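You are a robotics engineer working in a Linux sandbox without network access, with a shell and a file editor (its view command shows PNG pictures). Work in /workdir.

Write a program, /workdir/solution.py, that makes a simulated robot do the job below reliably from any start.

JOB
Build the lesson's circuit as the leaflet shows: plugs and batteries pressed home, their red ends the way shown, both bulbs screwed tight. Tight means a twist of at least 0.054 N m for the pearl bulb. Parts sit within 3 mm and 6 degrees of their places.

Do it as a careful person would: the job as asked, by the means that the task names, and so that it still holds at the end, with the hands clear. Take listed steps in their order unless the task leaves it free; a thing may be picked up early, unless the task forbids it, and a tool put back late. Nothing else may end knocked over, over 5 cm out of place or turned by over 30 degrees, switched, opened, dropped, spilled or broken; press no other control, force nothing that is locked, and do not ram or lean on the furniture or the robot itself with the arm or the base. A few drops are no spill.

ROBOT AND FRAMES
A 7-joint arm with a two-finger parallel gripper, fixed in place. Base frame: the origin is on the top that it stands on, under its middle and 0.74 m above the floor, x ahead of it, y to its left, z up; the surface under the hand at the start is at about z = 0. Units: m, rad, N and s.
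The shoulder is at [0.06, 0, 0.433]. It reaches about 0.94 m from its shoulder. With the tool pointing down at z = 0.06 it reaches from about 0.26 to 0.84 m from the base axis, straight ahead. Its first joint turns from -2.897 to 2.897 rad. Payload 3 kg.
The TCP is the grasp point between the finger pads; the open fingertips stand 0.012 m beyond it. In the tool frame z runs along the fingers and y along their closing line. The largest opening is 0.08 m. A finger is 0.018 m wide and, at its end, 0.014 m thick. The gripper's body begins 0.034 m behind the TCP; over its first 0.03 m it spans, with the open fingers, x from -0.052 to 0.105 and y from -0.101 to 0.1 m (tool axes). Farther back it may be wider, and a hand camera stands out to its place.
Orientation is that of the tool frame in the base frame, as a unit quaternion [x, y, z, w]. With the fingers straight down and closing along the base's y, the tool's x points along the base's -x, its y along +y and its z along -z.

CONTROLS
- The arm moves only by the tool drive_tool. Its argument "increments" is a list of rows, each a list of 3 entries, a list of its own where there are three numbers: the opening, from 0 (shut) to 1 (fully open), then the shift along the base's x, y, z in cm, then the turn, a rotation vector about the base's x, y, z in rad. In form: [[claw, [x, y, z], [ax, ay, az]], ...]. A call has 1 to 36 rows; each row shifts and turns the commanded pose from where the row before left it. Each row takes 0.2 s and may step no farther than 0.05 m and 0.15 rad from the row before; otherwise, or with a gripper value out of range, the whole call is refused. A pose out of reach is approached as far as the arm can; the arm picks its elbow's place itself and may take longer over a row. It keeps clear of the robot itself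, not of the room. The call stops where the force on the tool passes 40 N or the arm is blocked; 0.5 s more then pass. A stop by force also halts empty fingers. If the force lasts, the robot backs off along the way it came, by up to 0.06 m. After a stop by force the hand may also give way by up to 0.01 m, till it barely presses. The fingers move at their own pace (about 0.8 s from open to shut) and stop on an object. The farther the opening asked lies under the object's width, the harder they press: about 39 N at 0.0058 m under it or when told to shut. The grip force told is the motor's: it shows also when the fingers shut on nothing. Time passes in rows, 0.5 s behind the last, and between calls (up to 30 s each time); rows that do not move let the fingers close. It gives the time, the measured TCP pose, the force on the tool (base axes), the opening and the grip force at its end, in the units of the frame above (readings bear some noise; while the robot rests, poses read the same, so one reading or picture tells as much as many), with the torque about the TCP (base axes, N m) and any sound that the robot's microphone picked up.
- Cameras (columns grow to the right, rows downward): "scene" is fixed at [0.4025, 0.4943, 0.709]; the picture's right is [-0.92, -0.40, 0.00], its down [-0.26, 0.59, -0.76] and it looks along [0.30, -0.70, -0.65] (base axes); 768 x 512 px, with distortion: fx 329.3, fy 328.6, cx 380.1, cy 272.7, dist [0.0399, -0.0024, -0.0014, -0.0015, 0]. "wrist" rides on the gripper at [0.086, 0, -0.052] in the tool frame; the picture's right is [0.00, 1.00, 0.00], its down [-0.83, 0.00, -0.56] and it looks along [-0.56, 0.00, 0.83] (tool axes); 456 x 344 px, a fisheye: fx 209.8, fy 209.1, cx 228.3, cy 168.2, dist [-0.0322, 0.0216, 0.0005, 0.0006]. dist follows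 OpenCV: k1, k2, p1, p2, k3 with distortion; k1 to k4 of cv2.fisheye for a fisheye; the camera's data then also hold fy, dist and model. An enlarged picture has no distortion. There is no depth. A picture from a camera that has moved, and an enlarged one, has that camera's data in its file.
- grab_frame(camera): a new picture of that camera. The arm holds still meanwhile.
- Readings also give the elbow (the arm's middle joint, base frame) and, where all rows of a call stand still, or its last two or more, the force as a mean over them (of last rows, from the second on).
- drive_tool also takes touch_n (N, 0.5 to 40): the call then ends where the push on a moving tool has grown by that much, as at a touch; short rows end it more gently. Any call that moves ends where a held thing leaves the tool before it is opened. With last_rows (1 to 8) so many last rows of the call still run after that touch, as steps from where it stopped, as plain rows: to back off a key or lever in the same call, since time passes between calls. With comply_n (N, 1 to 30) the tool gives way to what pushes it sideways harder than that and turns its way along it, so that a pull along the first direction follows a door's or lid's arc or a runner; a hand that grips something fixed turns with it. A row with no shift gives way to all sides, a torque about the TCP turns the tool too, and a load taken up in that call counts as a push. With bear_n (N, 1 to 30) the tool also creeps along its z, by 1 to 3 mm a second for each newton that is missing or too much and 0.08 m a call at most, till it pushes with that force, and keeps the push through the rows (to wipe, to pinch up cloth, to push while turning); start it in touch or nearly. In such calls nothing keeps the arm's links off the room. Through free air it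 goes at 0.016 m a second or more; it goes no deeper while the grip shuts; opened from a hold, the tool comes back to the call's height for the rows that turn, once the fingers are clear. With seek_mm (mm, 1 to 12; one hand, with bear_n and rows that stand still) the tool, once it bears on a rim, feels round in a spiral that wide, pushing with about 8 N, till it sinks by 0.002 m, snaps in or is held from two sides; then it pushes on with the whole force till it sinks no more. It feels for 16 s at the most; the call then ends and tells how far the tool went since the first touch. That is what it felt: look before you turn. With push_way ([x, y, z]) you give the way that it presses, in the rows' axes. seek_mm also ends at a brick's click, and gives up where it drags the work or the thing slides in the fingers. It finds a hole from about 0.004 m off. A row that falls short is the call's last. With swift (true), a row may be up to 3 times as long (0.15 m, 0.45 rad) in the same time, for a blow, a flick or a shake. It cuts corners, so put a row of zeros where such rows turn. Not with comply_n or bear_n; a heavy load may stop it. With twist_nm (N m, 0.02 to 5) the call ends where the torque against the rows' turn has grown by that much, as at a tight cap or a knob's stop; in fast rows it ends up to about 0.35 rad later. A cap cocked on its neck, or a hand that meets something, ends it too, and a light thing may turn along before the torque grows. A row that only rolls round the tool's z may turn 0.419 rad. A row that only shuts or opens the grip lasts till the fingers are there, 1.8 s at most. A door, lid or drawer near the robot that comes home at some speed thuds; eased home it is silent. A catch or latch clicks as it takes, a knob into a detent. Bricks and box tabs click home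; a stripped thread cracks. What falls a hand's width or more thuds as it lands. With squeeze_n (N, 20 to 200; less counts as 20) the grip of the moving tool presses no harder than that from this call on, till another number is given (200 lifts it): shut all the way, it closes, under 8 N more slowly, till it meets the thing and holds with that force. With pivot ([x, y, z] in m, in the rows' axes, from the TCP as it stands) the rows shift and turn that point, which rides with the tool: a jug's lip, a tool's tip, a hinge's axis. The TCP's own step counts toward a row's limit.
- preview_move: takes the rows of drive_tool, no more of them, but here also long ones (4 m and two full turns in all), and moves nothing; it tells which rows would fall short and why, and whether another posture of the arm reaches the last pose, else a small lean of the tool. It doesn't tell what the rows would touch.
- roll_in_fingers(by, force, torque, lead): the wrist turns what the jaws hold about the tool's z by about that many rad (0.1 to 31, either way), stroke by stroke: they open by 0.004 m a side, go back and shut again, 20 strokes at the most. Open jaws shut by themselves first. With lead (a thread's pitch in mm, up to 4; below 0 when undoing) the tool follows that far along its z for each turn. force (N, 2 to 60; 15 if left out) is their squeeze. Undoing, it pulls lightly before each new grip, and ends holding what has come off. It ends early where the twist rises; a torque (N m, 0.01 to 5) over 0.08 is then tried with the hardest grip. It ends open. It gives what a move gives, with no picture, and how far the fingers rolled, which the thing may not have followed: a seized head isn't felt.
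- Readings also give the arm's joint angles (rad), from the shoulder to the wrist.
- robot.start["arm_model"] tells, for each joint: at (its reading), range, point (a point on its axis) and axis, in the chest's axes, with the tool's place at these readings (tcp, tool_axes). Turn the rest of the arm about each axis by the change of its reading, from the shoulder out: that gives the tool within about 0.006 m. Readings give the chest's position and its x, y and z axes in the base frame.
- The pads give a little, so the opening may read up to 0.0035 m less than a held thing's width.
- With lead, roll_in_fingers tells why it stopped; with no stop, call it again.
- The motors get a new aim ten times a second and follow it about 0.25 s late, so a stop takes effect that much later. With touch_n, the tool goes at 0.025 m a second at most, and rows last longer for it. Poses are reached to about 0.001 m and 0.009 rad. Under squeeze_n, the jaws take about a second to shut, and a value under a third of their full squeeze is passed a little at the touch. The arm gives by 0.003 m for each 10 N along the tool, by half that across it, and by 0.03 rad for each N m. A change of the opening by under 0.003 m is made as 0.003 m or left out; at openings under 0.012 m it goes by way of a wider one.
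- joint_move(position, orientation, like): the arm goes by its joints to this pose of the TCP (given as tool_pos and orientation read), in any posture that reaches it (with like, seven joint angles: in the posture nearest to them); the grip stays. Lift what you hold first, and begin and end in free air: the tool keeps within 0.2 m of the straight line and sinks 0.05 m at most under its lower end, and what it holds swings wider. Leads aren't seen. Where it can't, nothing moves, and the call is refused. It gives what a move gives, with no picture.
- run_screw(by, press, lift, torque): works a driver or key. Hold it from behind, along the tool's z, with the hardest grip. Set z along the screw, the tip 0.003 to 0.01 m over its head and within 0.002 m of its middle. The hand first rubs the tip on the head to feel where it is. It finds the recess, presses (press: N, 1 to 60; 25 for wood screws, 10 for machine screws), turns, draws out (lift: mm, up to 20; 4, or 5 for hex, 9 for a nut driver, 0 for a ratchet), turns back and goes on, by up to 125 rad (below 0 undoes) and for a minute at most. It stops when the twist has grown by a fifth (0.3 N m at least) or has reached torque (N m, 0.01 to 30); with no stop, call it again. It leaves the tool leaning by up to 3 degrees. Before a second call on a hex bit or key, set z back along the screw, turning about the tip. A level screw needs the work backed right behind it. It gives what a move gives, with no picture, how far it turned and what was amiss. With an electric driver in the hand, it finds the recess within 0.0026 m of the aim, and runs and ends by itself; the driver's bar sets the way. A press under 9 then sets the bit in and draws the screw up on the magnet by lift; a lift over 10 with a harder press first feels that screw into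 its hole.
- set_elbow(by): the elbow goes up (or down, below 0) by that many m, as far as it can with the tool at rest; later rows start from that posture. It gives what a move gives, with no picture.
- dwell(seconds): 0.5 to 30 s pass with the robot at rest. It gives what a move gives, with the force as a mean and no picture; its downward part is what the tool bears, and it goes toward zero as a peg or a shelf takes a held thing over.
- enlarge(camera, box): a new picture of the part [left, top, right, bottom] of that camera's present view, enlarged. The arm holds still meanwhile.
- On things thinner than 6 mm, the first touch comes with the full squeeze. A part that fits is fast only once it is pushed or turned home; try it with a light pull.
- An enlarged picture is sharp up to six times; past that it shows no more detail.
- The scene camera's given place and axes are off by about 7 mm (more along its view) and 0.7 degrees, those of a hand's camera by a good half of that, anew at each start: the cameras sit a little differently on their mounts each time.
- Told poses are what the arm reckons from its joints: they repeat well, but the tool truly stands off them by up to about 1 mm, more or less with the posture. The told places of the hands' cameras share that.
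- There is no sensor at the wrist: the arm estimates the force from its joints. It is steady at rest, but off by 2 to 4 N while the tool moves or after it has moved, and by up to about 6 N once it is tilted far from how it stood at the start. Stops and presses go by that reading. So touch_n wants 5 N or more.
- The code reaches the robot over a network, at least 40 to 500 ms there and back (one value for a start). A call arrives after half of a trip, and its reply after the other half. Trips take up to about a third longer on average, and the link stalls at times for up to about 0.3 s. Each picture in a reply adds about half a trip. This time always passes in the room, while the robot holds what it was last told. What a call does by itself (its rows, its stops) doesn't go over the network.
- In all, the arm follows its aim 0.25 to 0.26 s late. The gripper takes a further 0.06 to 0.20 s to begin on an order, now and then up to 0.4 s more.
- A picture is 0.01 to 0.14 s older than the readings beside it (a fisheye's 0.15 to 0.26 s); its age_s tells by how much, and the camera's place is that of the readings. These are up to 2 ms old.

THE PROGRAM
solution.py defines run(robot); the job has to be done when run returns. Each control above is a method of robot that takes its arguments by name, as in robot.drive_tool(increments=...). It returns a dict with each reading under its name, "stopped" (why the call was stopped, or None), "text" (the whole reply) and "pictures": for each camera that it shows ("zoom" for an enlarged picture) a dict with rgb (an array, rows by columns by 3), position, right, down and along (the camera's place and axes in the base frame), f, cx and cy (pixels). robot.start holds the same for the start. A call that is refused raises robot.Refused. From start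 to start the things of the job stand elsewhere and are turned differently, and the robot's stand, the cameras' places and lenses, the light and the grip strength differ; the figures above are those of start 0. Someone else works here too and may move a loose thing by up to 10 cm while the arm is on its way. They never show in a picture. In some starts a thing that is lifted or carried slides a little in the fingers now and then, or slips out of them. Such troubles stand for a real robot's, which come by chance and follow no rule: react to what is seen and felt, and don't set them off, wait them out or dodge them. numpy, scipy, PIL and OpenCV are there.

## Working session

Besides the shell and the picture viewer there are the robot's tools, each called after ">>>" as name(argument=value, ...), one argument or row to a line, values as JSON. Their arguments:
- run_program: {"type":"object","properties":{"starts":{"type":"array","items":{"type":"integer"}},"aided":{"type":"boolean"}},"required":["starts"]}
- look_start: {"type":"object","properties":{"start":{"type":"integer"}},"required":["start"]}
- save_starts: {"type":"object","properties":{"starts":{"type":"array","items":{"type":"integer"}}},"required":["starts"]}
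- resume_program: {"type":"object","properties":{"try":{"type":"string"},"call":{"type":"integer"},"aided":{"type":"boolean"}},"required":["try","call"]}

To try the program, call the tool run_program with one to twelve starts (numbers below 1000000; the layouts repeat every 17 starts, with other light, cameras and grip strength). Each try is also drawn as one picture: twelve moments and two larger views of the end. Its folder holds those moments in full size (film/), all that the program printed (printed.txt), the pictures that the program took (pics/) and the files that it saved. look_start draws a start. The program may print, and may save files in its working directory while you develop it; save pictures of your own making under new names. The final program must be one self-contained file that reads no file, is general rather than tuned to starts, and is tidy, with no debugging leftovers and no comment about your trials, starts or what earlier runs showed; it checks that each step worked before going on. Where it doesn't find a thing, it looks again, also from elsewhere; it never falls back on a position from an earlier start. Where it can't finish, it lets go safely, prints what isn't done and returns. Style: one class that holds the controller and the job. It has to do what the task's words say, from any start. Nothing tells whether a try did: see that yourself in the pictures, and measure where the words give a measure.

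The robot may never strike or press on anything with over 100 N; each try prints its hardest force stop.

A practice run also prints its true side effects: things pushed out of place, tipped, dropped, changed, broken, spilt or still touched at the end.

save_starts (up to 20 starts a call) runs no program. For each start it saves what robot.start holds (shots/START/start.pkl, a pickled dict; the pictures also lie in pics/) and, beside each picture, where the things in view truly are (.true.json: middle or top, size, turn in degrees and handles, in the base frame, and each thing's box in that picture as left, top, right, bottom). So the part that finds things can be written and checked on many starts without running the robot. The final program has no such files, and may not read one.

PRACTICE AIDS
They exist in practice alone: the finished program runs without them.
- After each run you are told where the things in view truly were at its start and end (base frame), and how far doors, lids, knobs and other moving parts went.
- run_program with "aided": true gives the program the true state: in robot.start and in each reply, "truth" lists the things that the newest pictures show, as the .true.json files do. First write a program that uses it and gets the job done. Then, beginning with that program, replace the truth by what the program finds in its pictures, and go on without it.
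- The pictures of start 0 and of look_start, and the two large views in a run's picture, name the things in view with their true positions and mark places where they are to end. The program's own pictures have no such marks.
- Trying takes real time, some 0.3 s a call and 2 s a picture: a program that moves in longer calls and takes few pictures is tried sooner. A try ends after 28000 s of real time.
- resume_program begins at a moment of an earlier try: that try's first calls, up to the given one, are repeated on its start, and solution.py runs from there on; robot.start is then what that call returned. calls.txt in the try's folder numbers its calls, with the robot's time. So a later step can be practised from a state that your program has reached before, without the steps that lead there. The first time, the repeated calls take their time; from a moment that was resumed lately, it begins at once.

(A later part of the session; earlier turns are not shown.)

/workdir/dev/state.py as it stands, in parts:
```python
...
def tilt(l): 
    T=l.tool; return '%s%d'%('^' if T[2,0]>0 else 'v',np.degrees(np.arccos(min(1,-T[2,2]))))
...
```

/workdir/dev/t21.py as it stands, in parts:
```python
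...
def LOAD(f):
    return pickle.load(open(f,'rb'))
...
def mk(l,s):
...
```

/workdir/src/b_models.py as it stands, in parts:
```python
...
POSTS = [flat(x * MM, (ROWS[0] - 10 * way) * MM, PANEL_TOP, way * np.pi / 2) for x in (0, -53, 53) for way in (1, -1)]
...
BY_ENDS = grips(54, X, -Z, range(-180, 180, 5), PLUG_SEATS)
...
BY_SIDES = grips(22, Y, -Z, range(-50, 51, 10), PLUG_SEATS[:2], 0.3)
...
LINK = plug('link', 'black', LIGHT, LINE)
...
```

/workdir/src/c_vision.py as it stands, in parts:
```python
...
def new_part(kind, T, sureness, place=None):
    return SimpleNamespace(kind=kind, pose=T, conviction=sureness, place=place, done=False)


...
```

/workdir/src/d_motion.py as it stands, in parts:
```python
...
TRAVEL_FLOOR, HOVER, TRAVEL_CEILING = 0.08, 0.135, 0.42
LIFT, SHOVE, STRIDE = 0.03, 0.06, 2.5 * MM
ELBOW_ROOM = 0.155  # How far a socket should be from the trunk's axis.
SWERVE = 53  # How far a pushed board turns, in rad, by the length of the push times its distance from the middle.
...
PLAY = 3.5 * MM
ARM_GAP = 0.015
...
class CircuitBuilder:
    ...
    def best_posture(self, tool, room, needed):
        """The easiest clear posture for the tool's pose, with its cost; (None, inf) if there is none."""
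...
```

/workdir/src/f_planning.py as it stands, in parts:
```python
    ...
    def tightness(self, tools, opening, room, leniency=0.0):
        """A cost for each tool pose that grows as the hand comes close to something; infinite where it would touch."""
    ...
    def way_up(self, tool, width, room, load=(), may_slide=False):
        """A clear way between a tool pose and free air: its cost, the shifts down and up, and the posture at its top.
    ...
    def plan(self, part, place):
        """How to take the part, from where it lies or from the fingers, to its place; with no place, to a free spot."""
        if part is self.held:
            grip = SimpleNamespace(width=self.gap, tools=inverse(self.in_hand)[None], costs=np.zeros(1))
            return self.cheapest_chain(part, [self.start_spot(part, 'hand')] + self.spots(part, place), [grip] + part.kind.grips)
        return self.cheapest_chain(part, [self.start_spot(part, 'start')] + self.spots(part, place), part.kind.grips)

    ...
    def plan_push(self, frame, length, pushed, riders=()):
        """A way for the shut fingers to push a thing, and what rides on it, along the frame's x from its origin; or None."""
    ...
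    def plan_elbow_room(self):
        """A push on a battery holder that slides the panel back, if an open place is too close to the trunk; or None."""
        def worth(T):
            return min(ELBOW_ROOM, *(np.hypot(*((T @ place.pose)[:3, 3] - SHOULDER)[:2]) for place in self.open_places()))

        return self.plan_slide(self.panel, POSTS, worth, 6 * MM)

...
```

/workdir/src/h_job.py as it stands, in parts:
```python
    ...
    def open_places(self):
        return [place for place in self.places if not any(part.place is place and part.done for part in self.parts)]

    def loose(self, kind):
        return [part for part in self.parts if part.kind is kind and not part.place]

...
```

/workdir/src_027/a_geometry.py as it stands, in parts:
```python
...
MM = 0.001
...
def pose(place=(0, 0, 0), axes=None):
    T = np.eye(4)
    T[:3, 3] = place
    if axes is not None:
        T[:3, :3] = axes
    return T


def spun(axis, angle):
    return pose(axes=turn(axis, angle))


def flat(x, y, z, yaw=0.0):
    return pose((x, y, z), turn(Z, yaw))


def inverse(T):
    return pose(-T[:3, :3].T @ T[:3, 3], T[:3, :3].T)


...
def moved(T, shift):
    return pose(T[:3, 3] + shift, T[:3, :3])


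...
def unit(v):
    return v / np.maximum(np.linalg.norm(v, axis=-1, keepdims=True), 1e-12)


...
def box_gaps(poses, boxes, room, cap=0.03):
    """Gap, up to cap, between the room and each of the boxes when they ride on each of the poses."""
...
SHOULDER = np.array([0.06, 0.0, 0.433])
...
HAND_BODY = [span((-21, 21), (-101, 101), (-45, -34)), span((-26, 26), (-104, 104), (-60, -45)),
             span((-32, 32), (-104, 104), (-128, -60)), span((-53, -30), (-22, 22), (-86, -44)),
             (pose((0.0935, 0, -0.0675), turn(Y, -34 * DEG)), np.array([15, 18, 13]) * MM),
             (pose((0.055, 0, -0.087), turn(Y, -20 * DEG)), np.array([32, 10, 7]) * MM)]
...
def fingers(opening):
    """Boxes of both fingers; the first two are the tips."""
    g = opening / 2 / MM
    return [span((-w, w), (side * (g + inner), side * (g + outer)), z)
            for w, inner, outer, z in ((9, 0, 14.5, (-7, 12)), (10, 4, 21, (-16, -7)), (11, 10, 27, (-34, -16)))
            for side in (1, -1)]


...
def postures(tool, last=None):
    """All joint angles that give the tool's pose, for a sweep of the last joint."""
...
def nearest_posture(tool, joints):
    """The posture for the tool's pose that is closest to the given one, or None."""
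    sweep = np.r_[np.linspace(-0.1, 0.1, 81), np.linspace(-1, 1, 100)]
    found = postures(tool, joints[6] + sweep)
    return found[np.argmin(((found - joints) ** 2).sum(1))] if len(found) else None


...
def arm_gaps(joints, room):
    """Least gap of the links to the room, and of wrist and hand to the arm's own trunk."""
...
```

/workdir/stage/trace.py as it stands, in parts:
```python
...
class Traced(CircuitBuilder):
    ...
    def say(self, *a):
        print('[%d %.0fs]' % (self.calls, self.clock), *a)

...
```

```bash
cd /workdir; export OMP_NUM_THREADS=1; grep -n "SHOVE\|went\|refind\|PICK\|PUT\|Trying" runs/029_start44/trace.txt | head -70 | cut -c1-150
cd dev; cat > t44.py <<'E'
from t21 import *
L=LOAD('/workdir/runs/029_start44/log.pkl'); l=min(L,key=lambda l:abs(l['n']-870)); b=mk(l,44); b.gap=0.08
b.panel.origin=L[12]['boards'][0]
pl=b.places[10]; T=b.panel.pose@pl.pose; print(l['n'],l['held'],T[:3,3]*1000,np.hypot(*(T[:3,3]-SHOULDER)[:2]), 'origin',b.panel.origin[:2,3]*1000,b.panel.pose[:2,3]*1000,[ (p.kind.name) for p in b.open_places()])
if __name__=='__main__':
    part=b.loose(LINK)[0]; print(say(b.plan(part,pl)),'|',say(b.plan(part,None)))
    room=b.room(part)
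    for fam,name in ((BY_ENDS,'ends'),(BY_SIDES,'sides')):
      for k,turned in enumerate(LINK.alike):
        tools=moved(T,7*MM*Z)@turned@fam.tools; tilt_=np.degrees(np.arccos(-tools[:,2,2])); c=b.tightness(tools,fam.width+2*PLAY,room)
        ok=np.nonzero(np.isfinite(c)&(tilt_<62))[0]
        res=[]
        for i in ok:
            q=postures(tools[i]); res.append((round(float(arm_gaps(q,room).max()*1000),1) if len(q) else -99, int(tilt_[i]), round(float(b.way_up(tools[i],fam.width,room).cost),1)))
        print(name,k,len(ok),sorted(res,reverse=True)[:8])
    print(b.plan_elbow_room())
E
python t44.py
```

```text
29:[248 509s] SHOVE v0 [319.4  41.4  40. ] [33.8 -3.6  0. ]
31:[269 544s]    went [30.4 -3.4  1. ]
32:[273 550s]    refind True agree 0.78 [21.9 -4.3  0.8 -0.4 -0.5 59.2]
33:[294 579s] PICK push switch w54 v0 at [300.8 344.1  44.7] arm 0.1 
37:[304 596s] PUT entry ^0 at [379.4 200.6  56.9] arm 0.7
48:[333 637s] SHOVE v0 [344.6  40.7  40. ] [18.  -0.8  0. ]
50:[347 657s]    went [13.1 -0.9  0.3]
51:[351 663s]    refind True agree 0.79 [ 6.2 -1.   0.8 -0.3 -0.6 17.5]
52:[372 692s] PICK fuse w20 v0 at [221.7 532.7  20.2] arm 0.2 
56:[383 715s] PUT patch v0 at [288.5 441.7  43. ] arm 0.0
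59:[395 740s] PICK fuse w54 ^49 at [290.4 451.5  41.1] arm 0.1 
63:[405 756s] PUT rack v40 at [309.9 435.5  42.5] arm 0.2
67:[417 775s] PICK fuse w54 ^5 at [300.  436.   45.1] arm 0.1 
71:[428 790s] PUT entry ^4 at [378.4 -15.1  56. ] arm 0.8
82:[457 835s] PICK link w54 ^0 at [294.5 537.4  19.9] arm 0.3 
86:[470 870s] PUT patch v0 at [287.5 440.9  43.1] arm 0.0
89:[482 891s] PICK link w54 ^59 at [288.4 452.6  39. ] arm 0.2 
93:[493 920s] PUT home v29 at [318.5 183.5  47.7] arm 1.2
100:[514 949s] PICK white lamp w54 ^0 at [ 301.1 -144.9   41.3] arm 0.9 
104:[526 970s] PUT home v0 at [321.7  94.2  45.6] arm 1.2
112:[543 1001s] PICK yellow lamp w54 v30 at [ 178.6 -145.2   39.9] arm 1.8 
116:[555 1022s] PUT rack v30 at [306.1 344.6  40.3] arm 0.1
120:[565 1040s] PICK yellow lamp w54 v5 at [300.5 344.   41.6] arm 0.3 
124:[579 1062s] PUT home v4 at [319.    7.4  46. ] arm 1.1
130:[596 1084s] PICK resistor w54 v0 at [363.8 344.2  41.2] arm 0.2 
134:[607 1102s] PUT home v0 at [267.1 185.2  46. ] arm 0.9
141:[626 1124s] PICK diode w54 ^4 at [235.9 343.7  41.2] arm 0.3 
145:[637 1141s] PUT entry ^5 at [263.   97.3  52.2] arm 1.4
156:[666 1184s] PICK link w54 v0 at [384.4 525.9  19.9] arm 0.3 
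160:[678 1218s] PUT patch ^0 at [302.9 411.3  43.3] arm 0.0
163:[690 1245s] PICK link w54 ^49 at [293.9 410.7  41.1] arm 0.6 
167:[701 1285s] PUT rack v39 at [309.2 436.6  41.5] arm 0.2
171:[712 1306s] PICK link w54 v0 at [301.2 436.   41.6] arm 0.3 
175:[726 1342s] PUT home ^0 at [261.8   8.2  46.3] arm 1.9
182:[745 1366s] PICK resistor w54 v4 at [174.5 436.   41.1] arm 0.4 
186:[758 1387s] PUT home v4 at [209.2 186.9  45.4] arm 1.9
193:[777 1411s] PICK buzzer w54 v20 at [ 239.9 -144.9   40.7] arm 1.9 
197:[789 1434s] PUT rack v19 at [241.7 344.8  41.7] arm 0.2
201:[800 1455s] PICK buzzer w54 ^24 at [242.  343.9  40.7] arm 0.2 
205:[812 1476s] PUT home ^24 at [211.1  98.9  44.5] arm 2.3
211:[828 1497s] SHOVE v0 [115.2 541.3  14. ] [ 56.4 -20.5   0. ]
213:[858 1547s]    went [ 52.6 -21.1   0.9]
215:[866 1558s] SHOVE v0 [163.  518.1  14. ] [60.  0.  0.]
217:[895 1610s]    went [57.4 -0.  -0.1]
219:[905 1625s] SHOVE v0 [216.3 517.   14. ] [60.  0.  0.]
221:[934 1675s]    went [57.3  0.3 -0.2]
223:[941 1684s] SHOVE v0 [269.1 517.3  14. ] [60.  0.  0.]
225:[973 1740s]    went [57.2 -0.2  0. ]
227:[981 1752s] SHOVE v20 [416.4 512.3  19. ] [-59.8  -5.2   0. ]
229:[1015 1809s]    went [-58.   -4.9  -0.9]
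231:[1023 1820s] SHOVE v0 [268.3 515.5  14. ] [60.  0.  0.]
233:[1053 1872s]    went [57.5 -0.2  0.2]
235:[1061 1883s] SHOVE ^20 [414.6 509.1  19. ] [-60.   0.   0.]
237:[1090 1934s]    went [-56.6  -0.4   0.2]
239:[1097 1944s] SHOVE v20 [360.4 518.6  19. ] [-59.8  -5.2   0. ]
241:[1130 2002s]    went [-56.6  -4.4  -0.3]
243:[1138 2013s] SHOVE v0 [309.8 507.7  14. ] [-59.8   5.2   0. ]
245:[1167 2064s]    went [-56.6   4.3  -1. ]
247:[1175 2076s] SHOVE v20 [157.7 505.5  19. ] [60.  0.  0.]
249:[1204 2128s]    went [57.2 -0.5  0.2]
251:[1212 2140s] SHOVE v0 [313.2 505.   14. ] [-59.8   5.2   0. ]
253:[1241 2191s]    went [-57.1   4.5   0.1]
255:[1248 2201s] SHOVE v0 [170.7 514.4  14. ] [60.  0.  0.]
257:[1277 2254s]    went [56.8 -0.8  0.2]
259:[1285 2266s] SHOVE ^19 [219.  519.4  19. ] [59.8 -5.2  0. ]
261:[1316 2322s]    went [57.4 -5.3 -0. ]
263:[1324 2334s] SHOVE v0 [271.9 506.8  14. ] [59.8  5.2  0. ]
265:[1354 2388s]    went [56.6  4.7 -0.1]
267:[1362 2400s] SHOVE v19 [427.4 501.3  19. ] [-59.1  10.4   0. ]
269:[1393 2458s]    went [-57.6   9.2  -1.1]
866 None [203.74  10.35  35.98] 0.14411062938911082 origin [265.36 100.54] [293.25  95.8 ] ['link', 'bulb', 'bulb', 'battery', 'battery']Traceback (most recent call last):
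  File "/workdir/dev/t44.py", line 6, in <module>
    part=b.loose(LINK)[0]; print(say(b.plan(part,pl)),'|',say(b.plan(part,None)))
         ~~~~~~~~~~~~~^^^
IndexError: list index out of range
```

```bash
cd /workdir/dev; export OMP_NUM_THREADS=1; cat > t44.py <<'E'
from t21 import *
L=LOAD('/workdir/runs/029_start44/log.pkl'); l=min(L,key=lambda l:abs(l['n']-905)); b=mk(l,44); b.gap=0.08
b.panel.origin=L[12]['boards'][0]
if not b.loose(LINK): b.parts.append(new_part(LINK,flat(0.3,0.517,0.011)@spun(X,np.pi/2),5))
pl=b.places[10]; T=b.panel.pose@pl.pose; print(l['n'],l['held'],T[:3,3]*1000,np.hypot(*(T[:3,3]-SHOULDER)[:2]), 'origin',b.panel.origin[:2,3]*1000,b.panel.pose[:2,3]*1000,[ (p.kind.name) for p in b.open_places()])
print('yaw',np.degrees(np.arctan2(b.panel.origin[1,0],b.panel.origin[0,0])),np.degrees(np.arctan2(b.panel.pose[1,0],b.panel.pose[0,0])))
if __name__=='__main__':
    part=b.loose(LINK)[0]; print(say(b.plan(part,pl)),'|',say(b.plan(part,None)))
    room=b.room(part)
    for fam,name in ((BY_ENDS,'ends'),(BY_SIDES,'sides')):
      for k,turned in enumerate(LINK.alike):
        tools=moved(T,7*MM*Z)@turned@fam.tools; tilt_=np.degrees(np.arccos(-tools[:,2,2])); c=b.tightness(tools,fam.width+2*PLAY,room)
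        ok=np.nonzero(np.isfinite(c)&(tilt_<62))[0]
        res=[]
        for i in ok:
            q=postures(tools[i]); res.append((round(float(arm_gaps(q,room).max()*1000),1) if len(q) else -99, int(tilt_[i]), round(float(b.way_up(tools[i],fam.width,room).cost),1)))
        print(name,k,len(ok),sorted(res,reverse=True)[:8])
    print(b.plan_elbow_room())
E
python t44.py; grep -n "SHOVE\|went\|refind" ../runs/027_start27/trace.txt ../runs/0*_start10/trace.txt 2>/dev/null| head -20; ls ../runs | tail -40
```

```text
905 None [203.74  10.35  35.98] 0.14411062938911082 origin [265.36 100.54] [293.25  95.8 ] ['link', 'bulb', 'bulb', 'battery', 'battery']
yaw -96.13178903531724 -91.65660810077941
17.2 w54v0 pav0 w54^49 rav39 w54^39 en^39 | 3.7 w54v0 pav0
ends 0 42 [(36.4, 49, inf), (33.4, 19, inf), (33.2, 44, inf), (32.5, 19, inf), (31.7, 19, inf), (30.9, 44, inf), (27.5, 14, inf), (27.0, 14, inf)]
ends 1 42 [(36.4, 49, inf), (33.4, 19, inf), (33.2, 44, inf), (32.5, 19, inf), (31.7, 19, inf), (30.9, 44, inf), (27.5, 14, inf), (27.0, 14, inf)]
sides 0 0 []
sides 1 0 []
None
../runs/017_start10/trace.txt:239:[876 1721s]    refind False agree 0.52
../runs/024_start10/trace.txt:28:[236 548s] SHOVE v0 [322.8  40.6  40. ] [39.7 -4.5  0. ]
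../runs/024_start10/trace.txt:31:[243 569s]    went [ 9.7 -1.2 -0.3]
../runs/024_start10/trace.txt:33:[247 575s]    refind True agree 0.80
../runs/024_start10/trace.txt:228:[806 1599s]    refind False agree 0.51
../runs/024_start10/trace.txt:240:[834 1643s]    refind False agree 0.51
023_start10
024_start10
024_start12
024_start13
024_start14
024_start15
024_start16
024_start2
024_start6
024_start8
024_start9
025_start2
025_start27
025_start30
026_start2
027_start17
027_start18
027_start19
027_start20
027_start21
027_start22
027_start23
027_start24
027_start25
027_start26
027_start28
027_start29
028_start18
029_start31
029_start32
029_start33
029_start35
029_start36
029_start38
029_start39
029_start40
029_start42
029_start44
029_start45
029_start47
```

```bash
cd /workdir/dev; export OMP_NUM_THREADS=1; cat > t44b.py <<'E'
from t44 import *
part=b.loose(LINK)[0]; room=b.room(part); print(part.pose[:3,3])
fam=BY_ENDS
for role,TT in (('entry',moved(T,7*MM*Z)),('home',T)):
  tools=TT@fam.tools; tilt_=np.degrees(np.arccos(-tools[:,2,2])); c=b.tightness(tools,fam.width+2*PLAY,room)
  for i in np.nonzero(np.isfinite(c)&(tilt_<62))[0]:
    tool=tools[i]; q=postures(tool)
    if not len(q): continue
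    g=arm_gaps(q,room)
    if g.max()<0.0: continue
    lowest,cost=b.best_posture(tool,room,ARM_GAP)
    out=[]
    if lowest is not None:
        hand, outward = HAND_BODY + fingers(fam.width + 2 * PLAY), unit((tool[:3, 3] - SHOULDER) * [1, 1, 0])
        rise = max(HOVER - tool[2, 3] - LIFT, 0.01)
        for slant in (Z, Z + 0.7 * outward, Z - 0.4 * outward, Z + 1.5 * outward):
            shifts = np.array([LIFT * Z / 2] + [LIFT * Z + rise * slant * share for share in (0, 0.3, 0.65, 1)])
            hg=box_gaps([moved(tool, s) for s in shifts[1:]], hand, room).min()
            path=[lowest];why=''
            for s in shifts:
                j=nearest_posture(moved(tool,s),path[-1])
                if j is None or np.abs(j-path[-1]).max()>.45: why='ik%d'%len(path);break
                path.append(j)
            out.append(f'h{hg*1000:.0f} {why} a{(arm_gaps(np.array(path),room)*1000).round().astype(int).tolist()}')
    print(role,i,tilt(SimpleNamespace(tool=tool)),'lean dir',tool[:2,2].round(1),'c%.1f'%c[i],'g%.0f'%(g.max()*1000),'cost%.1f'%cost, lowest if lowest is None else lowest.round(1),out[:2],'%.1f'%b.way_up(tool,fam.width,room).cost)
E
python t44b.py | cut -c1-260 | head -60
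```

```text
905 None [203.74  10.35  35.98] 0.14411062938911082 origin [265.36 100.54] [293.25  95.8 ] ['link', 'bulb', 'bulb', 'battery', 'battery']
yaw -96.13178903531724 -91.65660810077941
[0.3  0.52 0.01]
entry 161 ^49 lean dir [-0.8  0. ] c2.8 g36 cost0.5 [ 0.1  0.6 -0.   2.7  0.1  0.7 -0. ] ['h21  a[33, 19, 8, 4, 10, 15]', 'h21  a[33, 19, 8, 4, 7, 11]'] inf
entry 166 ^44 lean dir [-0.7  0. ] c2.5 g31 cost0.9 [-0.   0.6  0.   2.8  0.   0.6  0. ] ['h19  a[27, 14, 6, 6, 19, 21]', 'h19  a[27, 14, 6, 6, 15, 13]'] inf
entry 167 ^44 lean dir [-0.7  0. ] c0.8 g33 cost1.1 [-0.   0.6  0.   2.8  0.   0.6  0. ] ['h21  a[25, 13, 6, 7, 19, 20]', 'h21  a[25, 13, 6, 6, 15, 13]'] inf
entry 171 ^39 lean dir [-0.6  0. ] c1.9 g20 cost2.0 [ 0.5  0.6 -0.2  2.8  0.6  0.5 -0.4] ['h17  a[20, 13, 8, 13, 25, 29]', 'h17  a[20, 13, 8, 13, 22, 23]'] inf
entry 172 ^39 lean dir [-0.6  0. ] c0.6 g22 cost1.6 [ 0.5  0.6 -0.2  2.8  0.6  0.5 -0.4] ['h19  a[22, 12, 8, 15, 26, 31]', 'h19  a[22, 12, 8, 14, 22, 23]'] inf
entry 173 ^39 lean dir [-0.6  0. ] c0.2 g24 cost1.4 [ 0.7  0.6 -0.3  2.8  0.8  0.6 -0.5] ['h22  a[24, 18, 16, 22, 30, 33]', 'h22  a[24, 18, 16, 22, 28, 27]'] 2.3
entry 177 ^34 lean dir [-0.6  0. ] c0.4 g10 costinf None [] inf
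entry 178 ^34 lean dir [-0.6  0. ] c0.3 g12 costinf None [] inf
entry 179 ^34 lean dir [-0.6  0. ] c0.1 g14 costinf None [] inf
entry 184 ^29 lean dir [-0.5  0. ] c0.2 g1 costinf None [] inf
entry 185 ^29 lean dir [-0.5  0. ] c0.1 g3 costinf None [] inf
entry 192 v19 lean dir [-0.3  0. ] c1.4 g32 cost1.1 [-0.1  0.7  0.4  2.7  2.  -0.2  1.5] ['h18  a[32, 31, 24, 14, 6, 4]', 'h18  a[32, 31, 24, 17, 11, 4]'] inf
entry 193 v19 lean dir [-0.3  0. ] c0.5 g32 cost1.1 [-0.2  0.7  0.4  2.7  2.  -0.2  1.4] ['h22  a[32, 32, 22, 13, 6, 4]', 'h22  a[32, 32, 22, 16, 10, 4]'] inf
entry 194 v19 lean dir [-0.3  0. ] c0.2 g33 cost1.1 [-0.2  0.7  0.4  2.7  2.  -0.2  1.4] ['h25  a[33, 31, 21, 12, 5, 4]', 'h25  a[33, 31, 21, 15, 9, 4]'] inf
entry 198 v14 lean dir [-0.3  0. ] c0.3 g27 cost1.4 [0.3 0.6 0.1 2.8 2.1 0.1 1.5] ['h19  a[27, 25, 20, 11, 9, 14]', 'h19  a[27, 25, 20, 8, 4, 5]'] inf
entry 199 v14 lean dir [-0.3  0. ] c0.2 g27 cost1.4 [0.3 0.6 0.1 2.8 2.1 0.  1.5] ['h22  a[27, 26, 19, 10, 9, 14]', 'h22  a[27, 26, 19, 7, 4, 5]'] inf
entry 200 v14 lean dir [-0.3  0. ] c0.1 g28 cost1.4 [0.2 0.6 0.1 2.8 2.1 0.  1.5] ['h26  a[28, 26, 16, 9, 8, 14]', 'h26  a[28, 26, 16, 7, 4, 5]'] inf
entry 204 v9 lean dir [-0.2  0. ] c0.3 g22 cost2.1 [ 0.5  0.6 -0.1  2.8  2.3  0.2  1.3] ['h20  a[22, 20, 13, 7, 6, 10]', 'h20 ik4 a[22, 20, 13, 5]'] inf
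entry 205 v9 lean dir [-0.2  0. ] c0.1 g22 cost2.1 [ 0.5  0.6 -0.1  2.8  2.3  0.2  1.3] ['h23  a[22, 20, 11, 6, 5, 10]', 'h23 ik4 a[22, 20, 11, 5]'] inf
entry 206 v9 lean dir [-0.2  0. ] c0.0 g22 cost2.1 [ 0.5  0.6 -0.   2.8  2.3  0.1  1.3] ['h26  a[22, 18, 9, 5, 4, 9]', 'h26  a[22, 18, 9, 4, 5, 9]'] inf
entry 210 v4 lean dir [-0.1  0. ] c0.3 g17 cost3.5 [ 0.8  0.6 -0.2  2.8  2.5  0.3  1.3] ['h20 ik5 a[17, 15, 14, 12, 11]', 'h20 ik5 a[17, 15, 14, 19, 26]'] inf
entry 211 v4 lean dir [-0.1  0. ] c0.2 g17 cost3.5 [ 0.7  0.6 -0.2  2.8  2.5  0.3  1.2] ['h24 ik5 a[17, 15, 14, 12, 11]', 'h24 ik5 a[17, 15, 14, 16, 22]'] inf
entry 212 v4 lean dir [-0.1  0. ] c0.2 g17 cost3.6 [ 0.7  0.6 -0.2  2.8  2.5  0.3  1.2] ['h27  a[17, 15, 14, 12, 12, 14]', 'h27 ik5 a[17, 15, 14, 16, 23]'] inf
entry 216 ^0 lean dir [ 0. -0.] c1.3 g10 costinf None [] inf
entry 217 ^0 lean dir [ 0. -0.] c1.3 g10 costinf None [] inf
entry 218 ^0 lean dir [ 0. -0.] c1.3 g9 costinf None [] inf
home 167 ^44 lean dir [-0.7  0. ] c8.2 g34 cost0.6 [ 0.   0.6 -0.   2.8  0.1  0.5 -0. ] ['h16  a[31, 17, 7, 5, 17, 21]', 'h16  a[31, 17, 7, 4, 13, 12]'] inf
home 172 ^39 lean dir [-0.6  0. ] c8.2 g22 cost1.5 [ 0.4  0.6 -0.2  2.8  0.5  0.5 -0.3] ['h16  a[22, 14, 7, 9, 24, 31]', 'h16  a[22, 14, 7, 9, 20, 20]'] inf
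home 173 ^39 lean dir [-0.6  0. ] c1.2 g24 cost1.2 [ 0.4  0.6 -0.2  2.8  0.5  0.5 -0.3] ['h16  a[24, 12, 6, 11, 24, 32]', 'h16  a[24, 12, 6, 10, 20, 20]'] inf
home 177 ^34 lean dir [-0.6  0. ] c9.7 g10 costinf None [] inf
home 178 ^34 lean dir [-0.6  0. ] c1.3 g12 costinf None [] inf
home 179 ^34 lean dir [-0.6  0. ] c0.3 g14 costinf None [] inf
home 184 ^29 lean dir [-0.5  0. ] c0.5 g1 costinf None [] inf
home 185 ^29 lean dir [-0.5  0. ] c0.3 g3 costinf None [] inf
home 194 v19 lean dir [-0.3  0. ] c1.6 g34 cost1.0 [-0.2  0.7  0.4  2.7  1.9 -0.2  1.5] ['h18  a[34, 33, 25, 15, 6, 4]', 'h18  a[34, 33, 25, 19, 12, 5]'] inf
home 198 v14 lean dir [-0.3  0. ] c1.4 g28 cost1.3 [0.4 0.7 0.1 2.8 2.1 0.1 1.5] ['h16  a[28, 26, 22, 14, 8, 14]', 'h16  a[28, 26, 22, 10, 4, 4]'] inf
home 199 v14 lean dir [-0.3  0. ] c0.3 g28 cost1.3 [0.3 0.7 0.1 2.8 2.1 0.1 1.5] ['h16  a[28, 26, 21, 12, 8, 14]', 'h16  a[28, 26, 21, 9, 4, 5]'] inf
home 200 v14 lean dir [-0.3  0. ] c0.3 g28 cost1.3 [0.3 0.6 0.1 2.8 2.1 0.1 1.5] ['h19  a[28, 27, 21, 11, 8, 14]', 'h19  a[28, 27, 21, 8, 4, 5]'] inf
home 204 v9 lean dir [-0.2  0. ] c0.8 g23 cost1.9 [ 0.6  0.7 -0.1  2.8  2.3  0.2  1.3] ['h16 ik5 a[23, 21, 17, 8, 13]', 'h16 ik4 a[23, 21, 17, 7]'] inf
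home 205 v9 lean dir [-0.2  0. ] c0.3 g23 cost1.9 [ 0.6  0.6 -0.1  2.8  2.3  0.2  1.3] ['h16 ik5 a[23, 21, 15, 8, 11]', 'h16 ik4 a[23, 21, 15, 6]'] inf
home 206 v9 lean dir [-0.2  0. ] c0.3 g23 cost1.9 [ 0.5  0.6 -0.1  2.8  2.3  0.2  1.3] ['h19  a[23, 21, 13, 7, 5, 10]', 'h19 ik4 a[23, 21, 13, 5]'] inf
home 210 v4 lean dir [-0.1  0. ] c0.6 g17 cost3.3 [ 0.8  0.7 -0.2  2.8  2.5  0.3  1.3] ['h16 ik5 a[17, 16, 14, 13, 11]', 'h16 ik5 a[17, 16, 14, 18, 24]'] inf
home 211 v4 lean dir [-0.1  0. ] c0.3 g17 cost3.3 [ 0.8  0.7 -0.2  2.8  2.5  0.3  1.3] ['h17 ik5 a[17, 16, 14, 13, 11]', 'h17 ik5 a[17, 16, 14, 19, 25]'] inf
home 212 v4 lean dir [-0.1  0. ] c0.2 g17 cost3.3 [ 0.8  0.6 -0.2  2.8  2.5  0.3  1.3] ['h20 ik5 a[17, 16, 14, 13, 12]', 'h20 ik5 a[17, 16, 14, 19, 26]'] inf
home 216 ^0 lean dir [ 0. -0.] c1.4 g10 costinf None [] inf
home 217 ^0 lean dir [ 0. -0.] c1.3 g10 costinf None [] inf
home 218 ^0 lean dir [ 0. -0.] c1.3 g10 costinf None [] inf
```

```bash
cd /workdir/dev; export OMP_NUM_THREADS=1; cat > t44c.py <<'E'
from t44 import *
board=b.panel
def worth(T): return min(ELBOW_ROOM, *(np.hypot(*((T @ place.pose)[:3, 3] - SHOULDER)[:2]) for place in b.open_places()))
riders=b.riders(board); room=b.room(board,*riders)
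print('leaflet in panel',(inverse(board.pose)@b.leaflet)[:3,3]*1000,'orig',(inverse(board.origin)@b.leaflet)[:3,3]*1000)
for r in b.boards[1:]: print('rack',(inverse(board.pose)@r.pose)[:3,3]*1000)
for k,handle in enumerate(POSTS):
  for length in (0.01,0.014,0.018,.022):
    end = board.pose @ handle @ flat(length, 0, 0, SWERVE * length * inverse(handle)[1, 3]) @ inverse(handle)
    mv=b.plan_push(board.pose@handle,length+.004,board,riders) if k%2==0 else None
    print(k,length,'stray %.0f worth %.0f gap %.1f'%(np.linalg.norm(end[:2,3]-board.origin[:2,3])*1000,worth(end)*1000,box_gaps([moved(end, 6 * MM * Z)], board.kind.boxes[:1], room).min()*1000),mv and round(mv.cost,1))
E
python t44c.py | cut -c1-260 | head -60; sed -n 28,33p ../runs/029_start44/trace.txt | cut -c1-250; sed -n 46,52p ../runs/029_start44/trace.txt | cut -c1-250; cat ../runs/029_start44/printed.txt | head
```

```text
905 None [203.74  10.35  35.98] 0.14411062938911082 origin [265.36 100.54] [293.25  95.8 ] ['link', 'bulb', 'bulb', 'battery', 'battery']
yaw -96.13178903531724 -91.65660810077941
leaflet in panel [-12.86 133.18  -0.01] orig [-21.47 160.01   0.  ]
rack [-293.37  -32.19    0.15]
rack [287.34 -16.25   0.26]
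0 0.01 stray 38 worth 154 gap 1.1 None
0 0.014 stray 42 worth 155 gap -2.4 None
0 0.018 stray 46 worth 155 gap -5.8 None
0 0.022 stray 50 worth 155 gap -9.3 None
1 0.01 stray 18 worth 134 gap 6.0 None
1 0.014 stray 15 worth 130 gap 6.0 None
1 0.018 stray 11 worth 126 gap 6.0 None
1 0.022 stray 7 worth 122 gap 6.0 None
2 0.01 stray 37 worth 151 gap -1.5 None
2 0.014 stray 40 worth 153 gap -6.0 None
2 0.018 stray 43 worth 155 gap -10.5 None
2 0.022 stray 47 worth 155 gap -14.9 None
3 0.01 stray 21 worth 138 gap 6.0 None
3 0.014 stray 18 worth 135 gap 6.0 None
3 0.018 stray 16 worth 133 gap 6.0 None
3 0.022 stray 14 worth 130 gap 6.0 None
4 0.01 stray 37 worth 155 gap 1.0 None
4 0.014 stray 41 worth 155 gap -3.5 None
4 0.018 stray 44 worth 155 gap -7.9 None
4 0.022 stray 48 worth 155 gap -12.4 None
5 0.01 stray 20 worth 134 gap 6.0 None
5 0.014 stray 16 worth 130 gap 6.0 None
5 0.018 stray 13 worth 126 gap 6.0 None
5 0.022 stray 10 worth 122 gap 6.0 None
[248 509s] inspect [394.  90.] [('bulb', [315.1, -300.2, 8.0], [-0.98, 0.03, 0.19], 3.6)] lead 0.91
[248 509s] SHOVE v0 [319.4  41.4  40. ] [33.8 -3.6  0. ]
[254 530s]    lower left 0.1 F [ 0.  -0.8  0.9]
[269 544s]    went [30.4 -3.4  1. ]
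[273 550s]    refind True agree 0.78 [21.9 -4.3  0.8 -0.4 -0.5 59.2]
[294 579s] PICK push switch w54 v0 at [300.8 344.1  44.7] arm 0.1 
[331 634s]       drive_tool z 58.9 F [-3.4 -0.5 11.9] gap 24.5 None []  snap 
[332 635s]    push True steps 8 peak 16 above home 0.2
[333 637s] SHOVE v0 [344.6  40.7  40. ] [18.  -0.8  0. ]
[339 649s]    lower left -0.4 F [ 0.4 -1.1  1. ]
[347 657s]    went [13.1 -0.9  0.3]
[351 663s]    refind True agree 0.79 [ 6.2 -1.   0.8 -0.3 -0.6 17.5]
[372 692s] PICK fuse w20 v0 at [221.7 532.7  20.2] arm 0.2 
Giving up: the work makes no headway.
Not done: the link of step 4.
Not done: the bulb of step 5.
Not done: the bulb of step 5.
Not done: the battery of step 6.
Not done: the battery of step 6.
END calls 2927 pics 262 clock 5053 cpu 1383 open 5
```

```bash
cd /workdir/runs; grep -h "push False" 02[479]_*/trace.txt | cut -c1-100; grep -c "PUT entry" 029*/trace.txt | tr '\n' ' '; echo; grep -h "PUT entry" 029*/trace.txt | awk '{print $5}' | sort | uniq -c | tr '\n' ' '; echo; grep -B7 -A1 "force on the tool\|passed" 029_start47/trace.txt | cut -c1-200 | head -30; grep -h "push True" 029*/trace.txt | awk '{print $8}' | sort -n | uniq -c | tr '\n' ' '
```

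```text
[799 1587s]    push False steps 9 peak 1 above home 37.0
[828 1633s]    push False steps 9 peak 6 above home 26.7
[390 682s]    push False steps 7 peak 31 above home 2.4
[913 1949s]    push False steps 7 peak 10 above home -6.5
029_start31/trace.txt:4 029_start32/trace.txt:5 029_start33/trace.txt:6 029_start35/trace.txt:5 029_start36/trace.txt:9 029_start38/trace.txt:3 029_start39/trace.txt:5 029_start40/trace.txt:4 029_start42/trace.txt:4 029_start44/trace.txt:3 029_start45/trace.txt:6 029_start47/trace.txt:6 
      7 ^0       1 ^39       1 ^4       1 ^40       7 ^44       4 ^45       3 ^49       1 ^5       3 ^50       2 ^54       1 ^55       2 ^59       2 ^60       8 v0       2 v34       6 v39       4 v40       4 v44       1 v45 
[284 529s] PICK fuse w54 v0 at [286.3 535.8  45.3] arm 0.0 
[289 535s]    confirm agree 0.91 n 191 moved [-1.4  0.  -0.1 -0.8 -2.1 10.5]
[291 540s]    lower left 0.2 F [ 0.3 -0.3  0.5]
[295 544s]    held agree 0.86 gap 52.9 change [ 0.2  0.6  0.3 -0.8  0.2  2.6]
[295 544s] PUT entry v0 at [433.9 104.3  56.4] arm 0.1
[300 551s]    held agree 0.90 gap 52.9 change [-0.2 -0.1  0.  -0.1 -0.1 -0.4]
[301 551s]    board agree 0.89 n 180 moved [-0.   0.  -0.1  0.3  0.  -0. ]
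[304 556s]       drive_tool z 59.8 F [ 0.6 -0.2 -0.4] gap 52.9 stopped in row 4: the force on the tool changed by as much as was aske []   
[304 556s]    lower left 3.5 F [ 0.6 -0.2 -0.4]
--
[347 625s]       drive_tool z 50.1 F [-4.4 -1.7 13.1] gap 52.9 None []  snap 
[348 626s]    push True steps 6 peak 18 above home -0.6
[350 630s] PICK white lamp w20 v0 at [ 296.7 -246.5   27.7] arm 0.5 
[355 640s]    confirm agree 0.84 n 131 moved [ 0.2 -0.2 -0.  -1.6  2.1 -0.3]
[357 645s]    lower left 0.1 F [-0.7  0.3  1.5]
[361 650s]    held agree 0.91 gap 18.7 change [ 0.   0.2 -0.1 -1.2  0.5 -0.2]
[361 650s] PUT patch ^0 at [ 284.2 -136.7   50.7] arm 1.0
[365 660s]       drive_tool z 50.3 F [-2.6  0.1  4.8] gap 18.7 stopped in row 11: the force on the tool changed by as much as was ask []   
[365 660s]    lower left 1.6 F [-2.6  0.1  4.8]
--
[399 720s]    held agree 0.82 gap 54.0 change [ 0.2 -0.2 -0.4 -3.6  0.1  1.1]
[400 720s]    board agree 0.86 n 160 moved [ 0.8  0.6 -0.3 -0.1 -0.   0.2]
[402 724s]    lower left 1.9 F [-1.5 -1.9  4.6]
[404 728s] PRESS white lamp
[404 728s]    fastening ^0 arm 0.3
[410 736s]    confirm agree 0.88 n 132 moved [ 0.4  0.1  1.  -0.4  0.8 -1. ]
[412 740s]    lower left -0.1 F [-2.1  0.5  2. ]
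[420 747s]       drive_tool z 58.5 F [-1.   1.1  0.9] gap 23.7 stopped in row 1: the force on the tool passed its limit at 78 N (the  []  snap 
[421 748s]    push True steps 8 peak 18 above home -0.7
--
      1 0       1 3       1 4       1 5       2 6       5 7       1 8       2 10       3 11       6 12       1 13       8 14      13 15      27 16      23 17      27 18       7 19      12 20       4 21       6 22       2 23 
```

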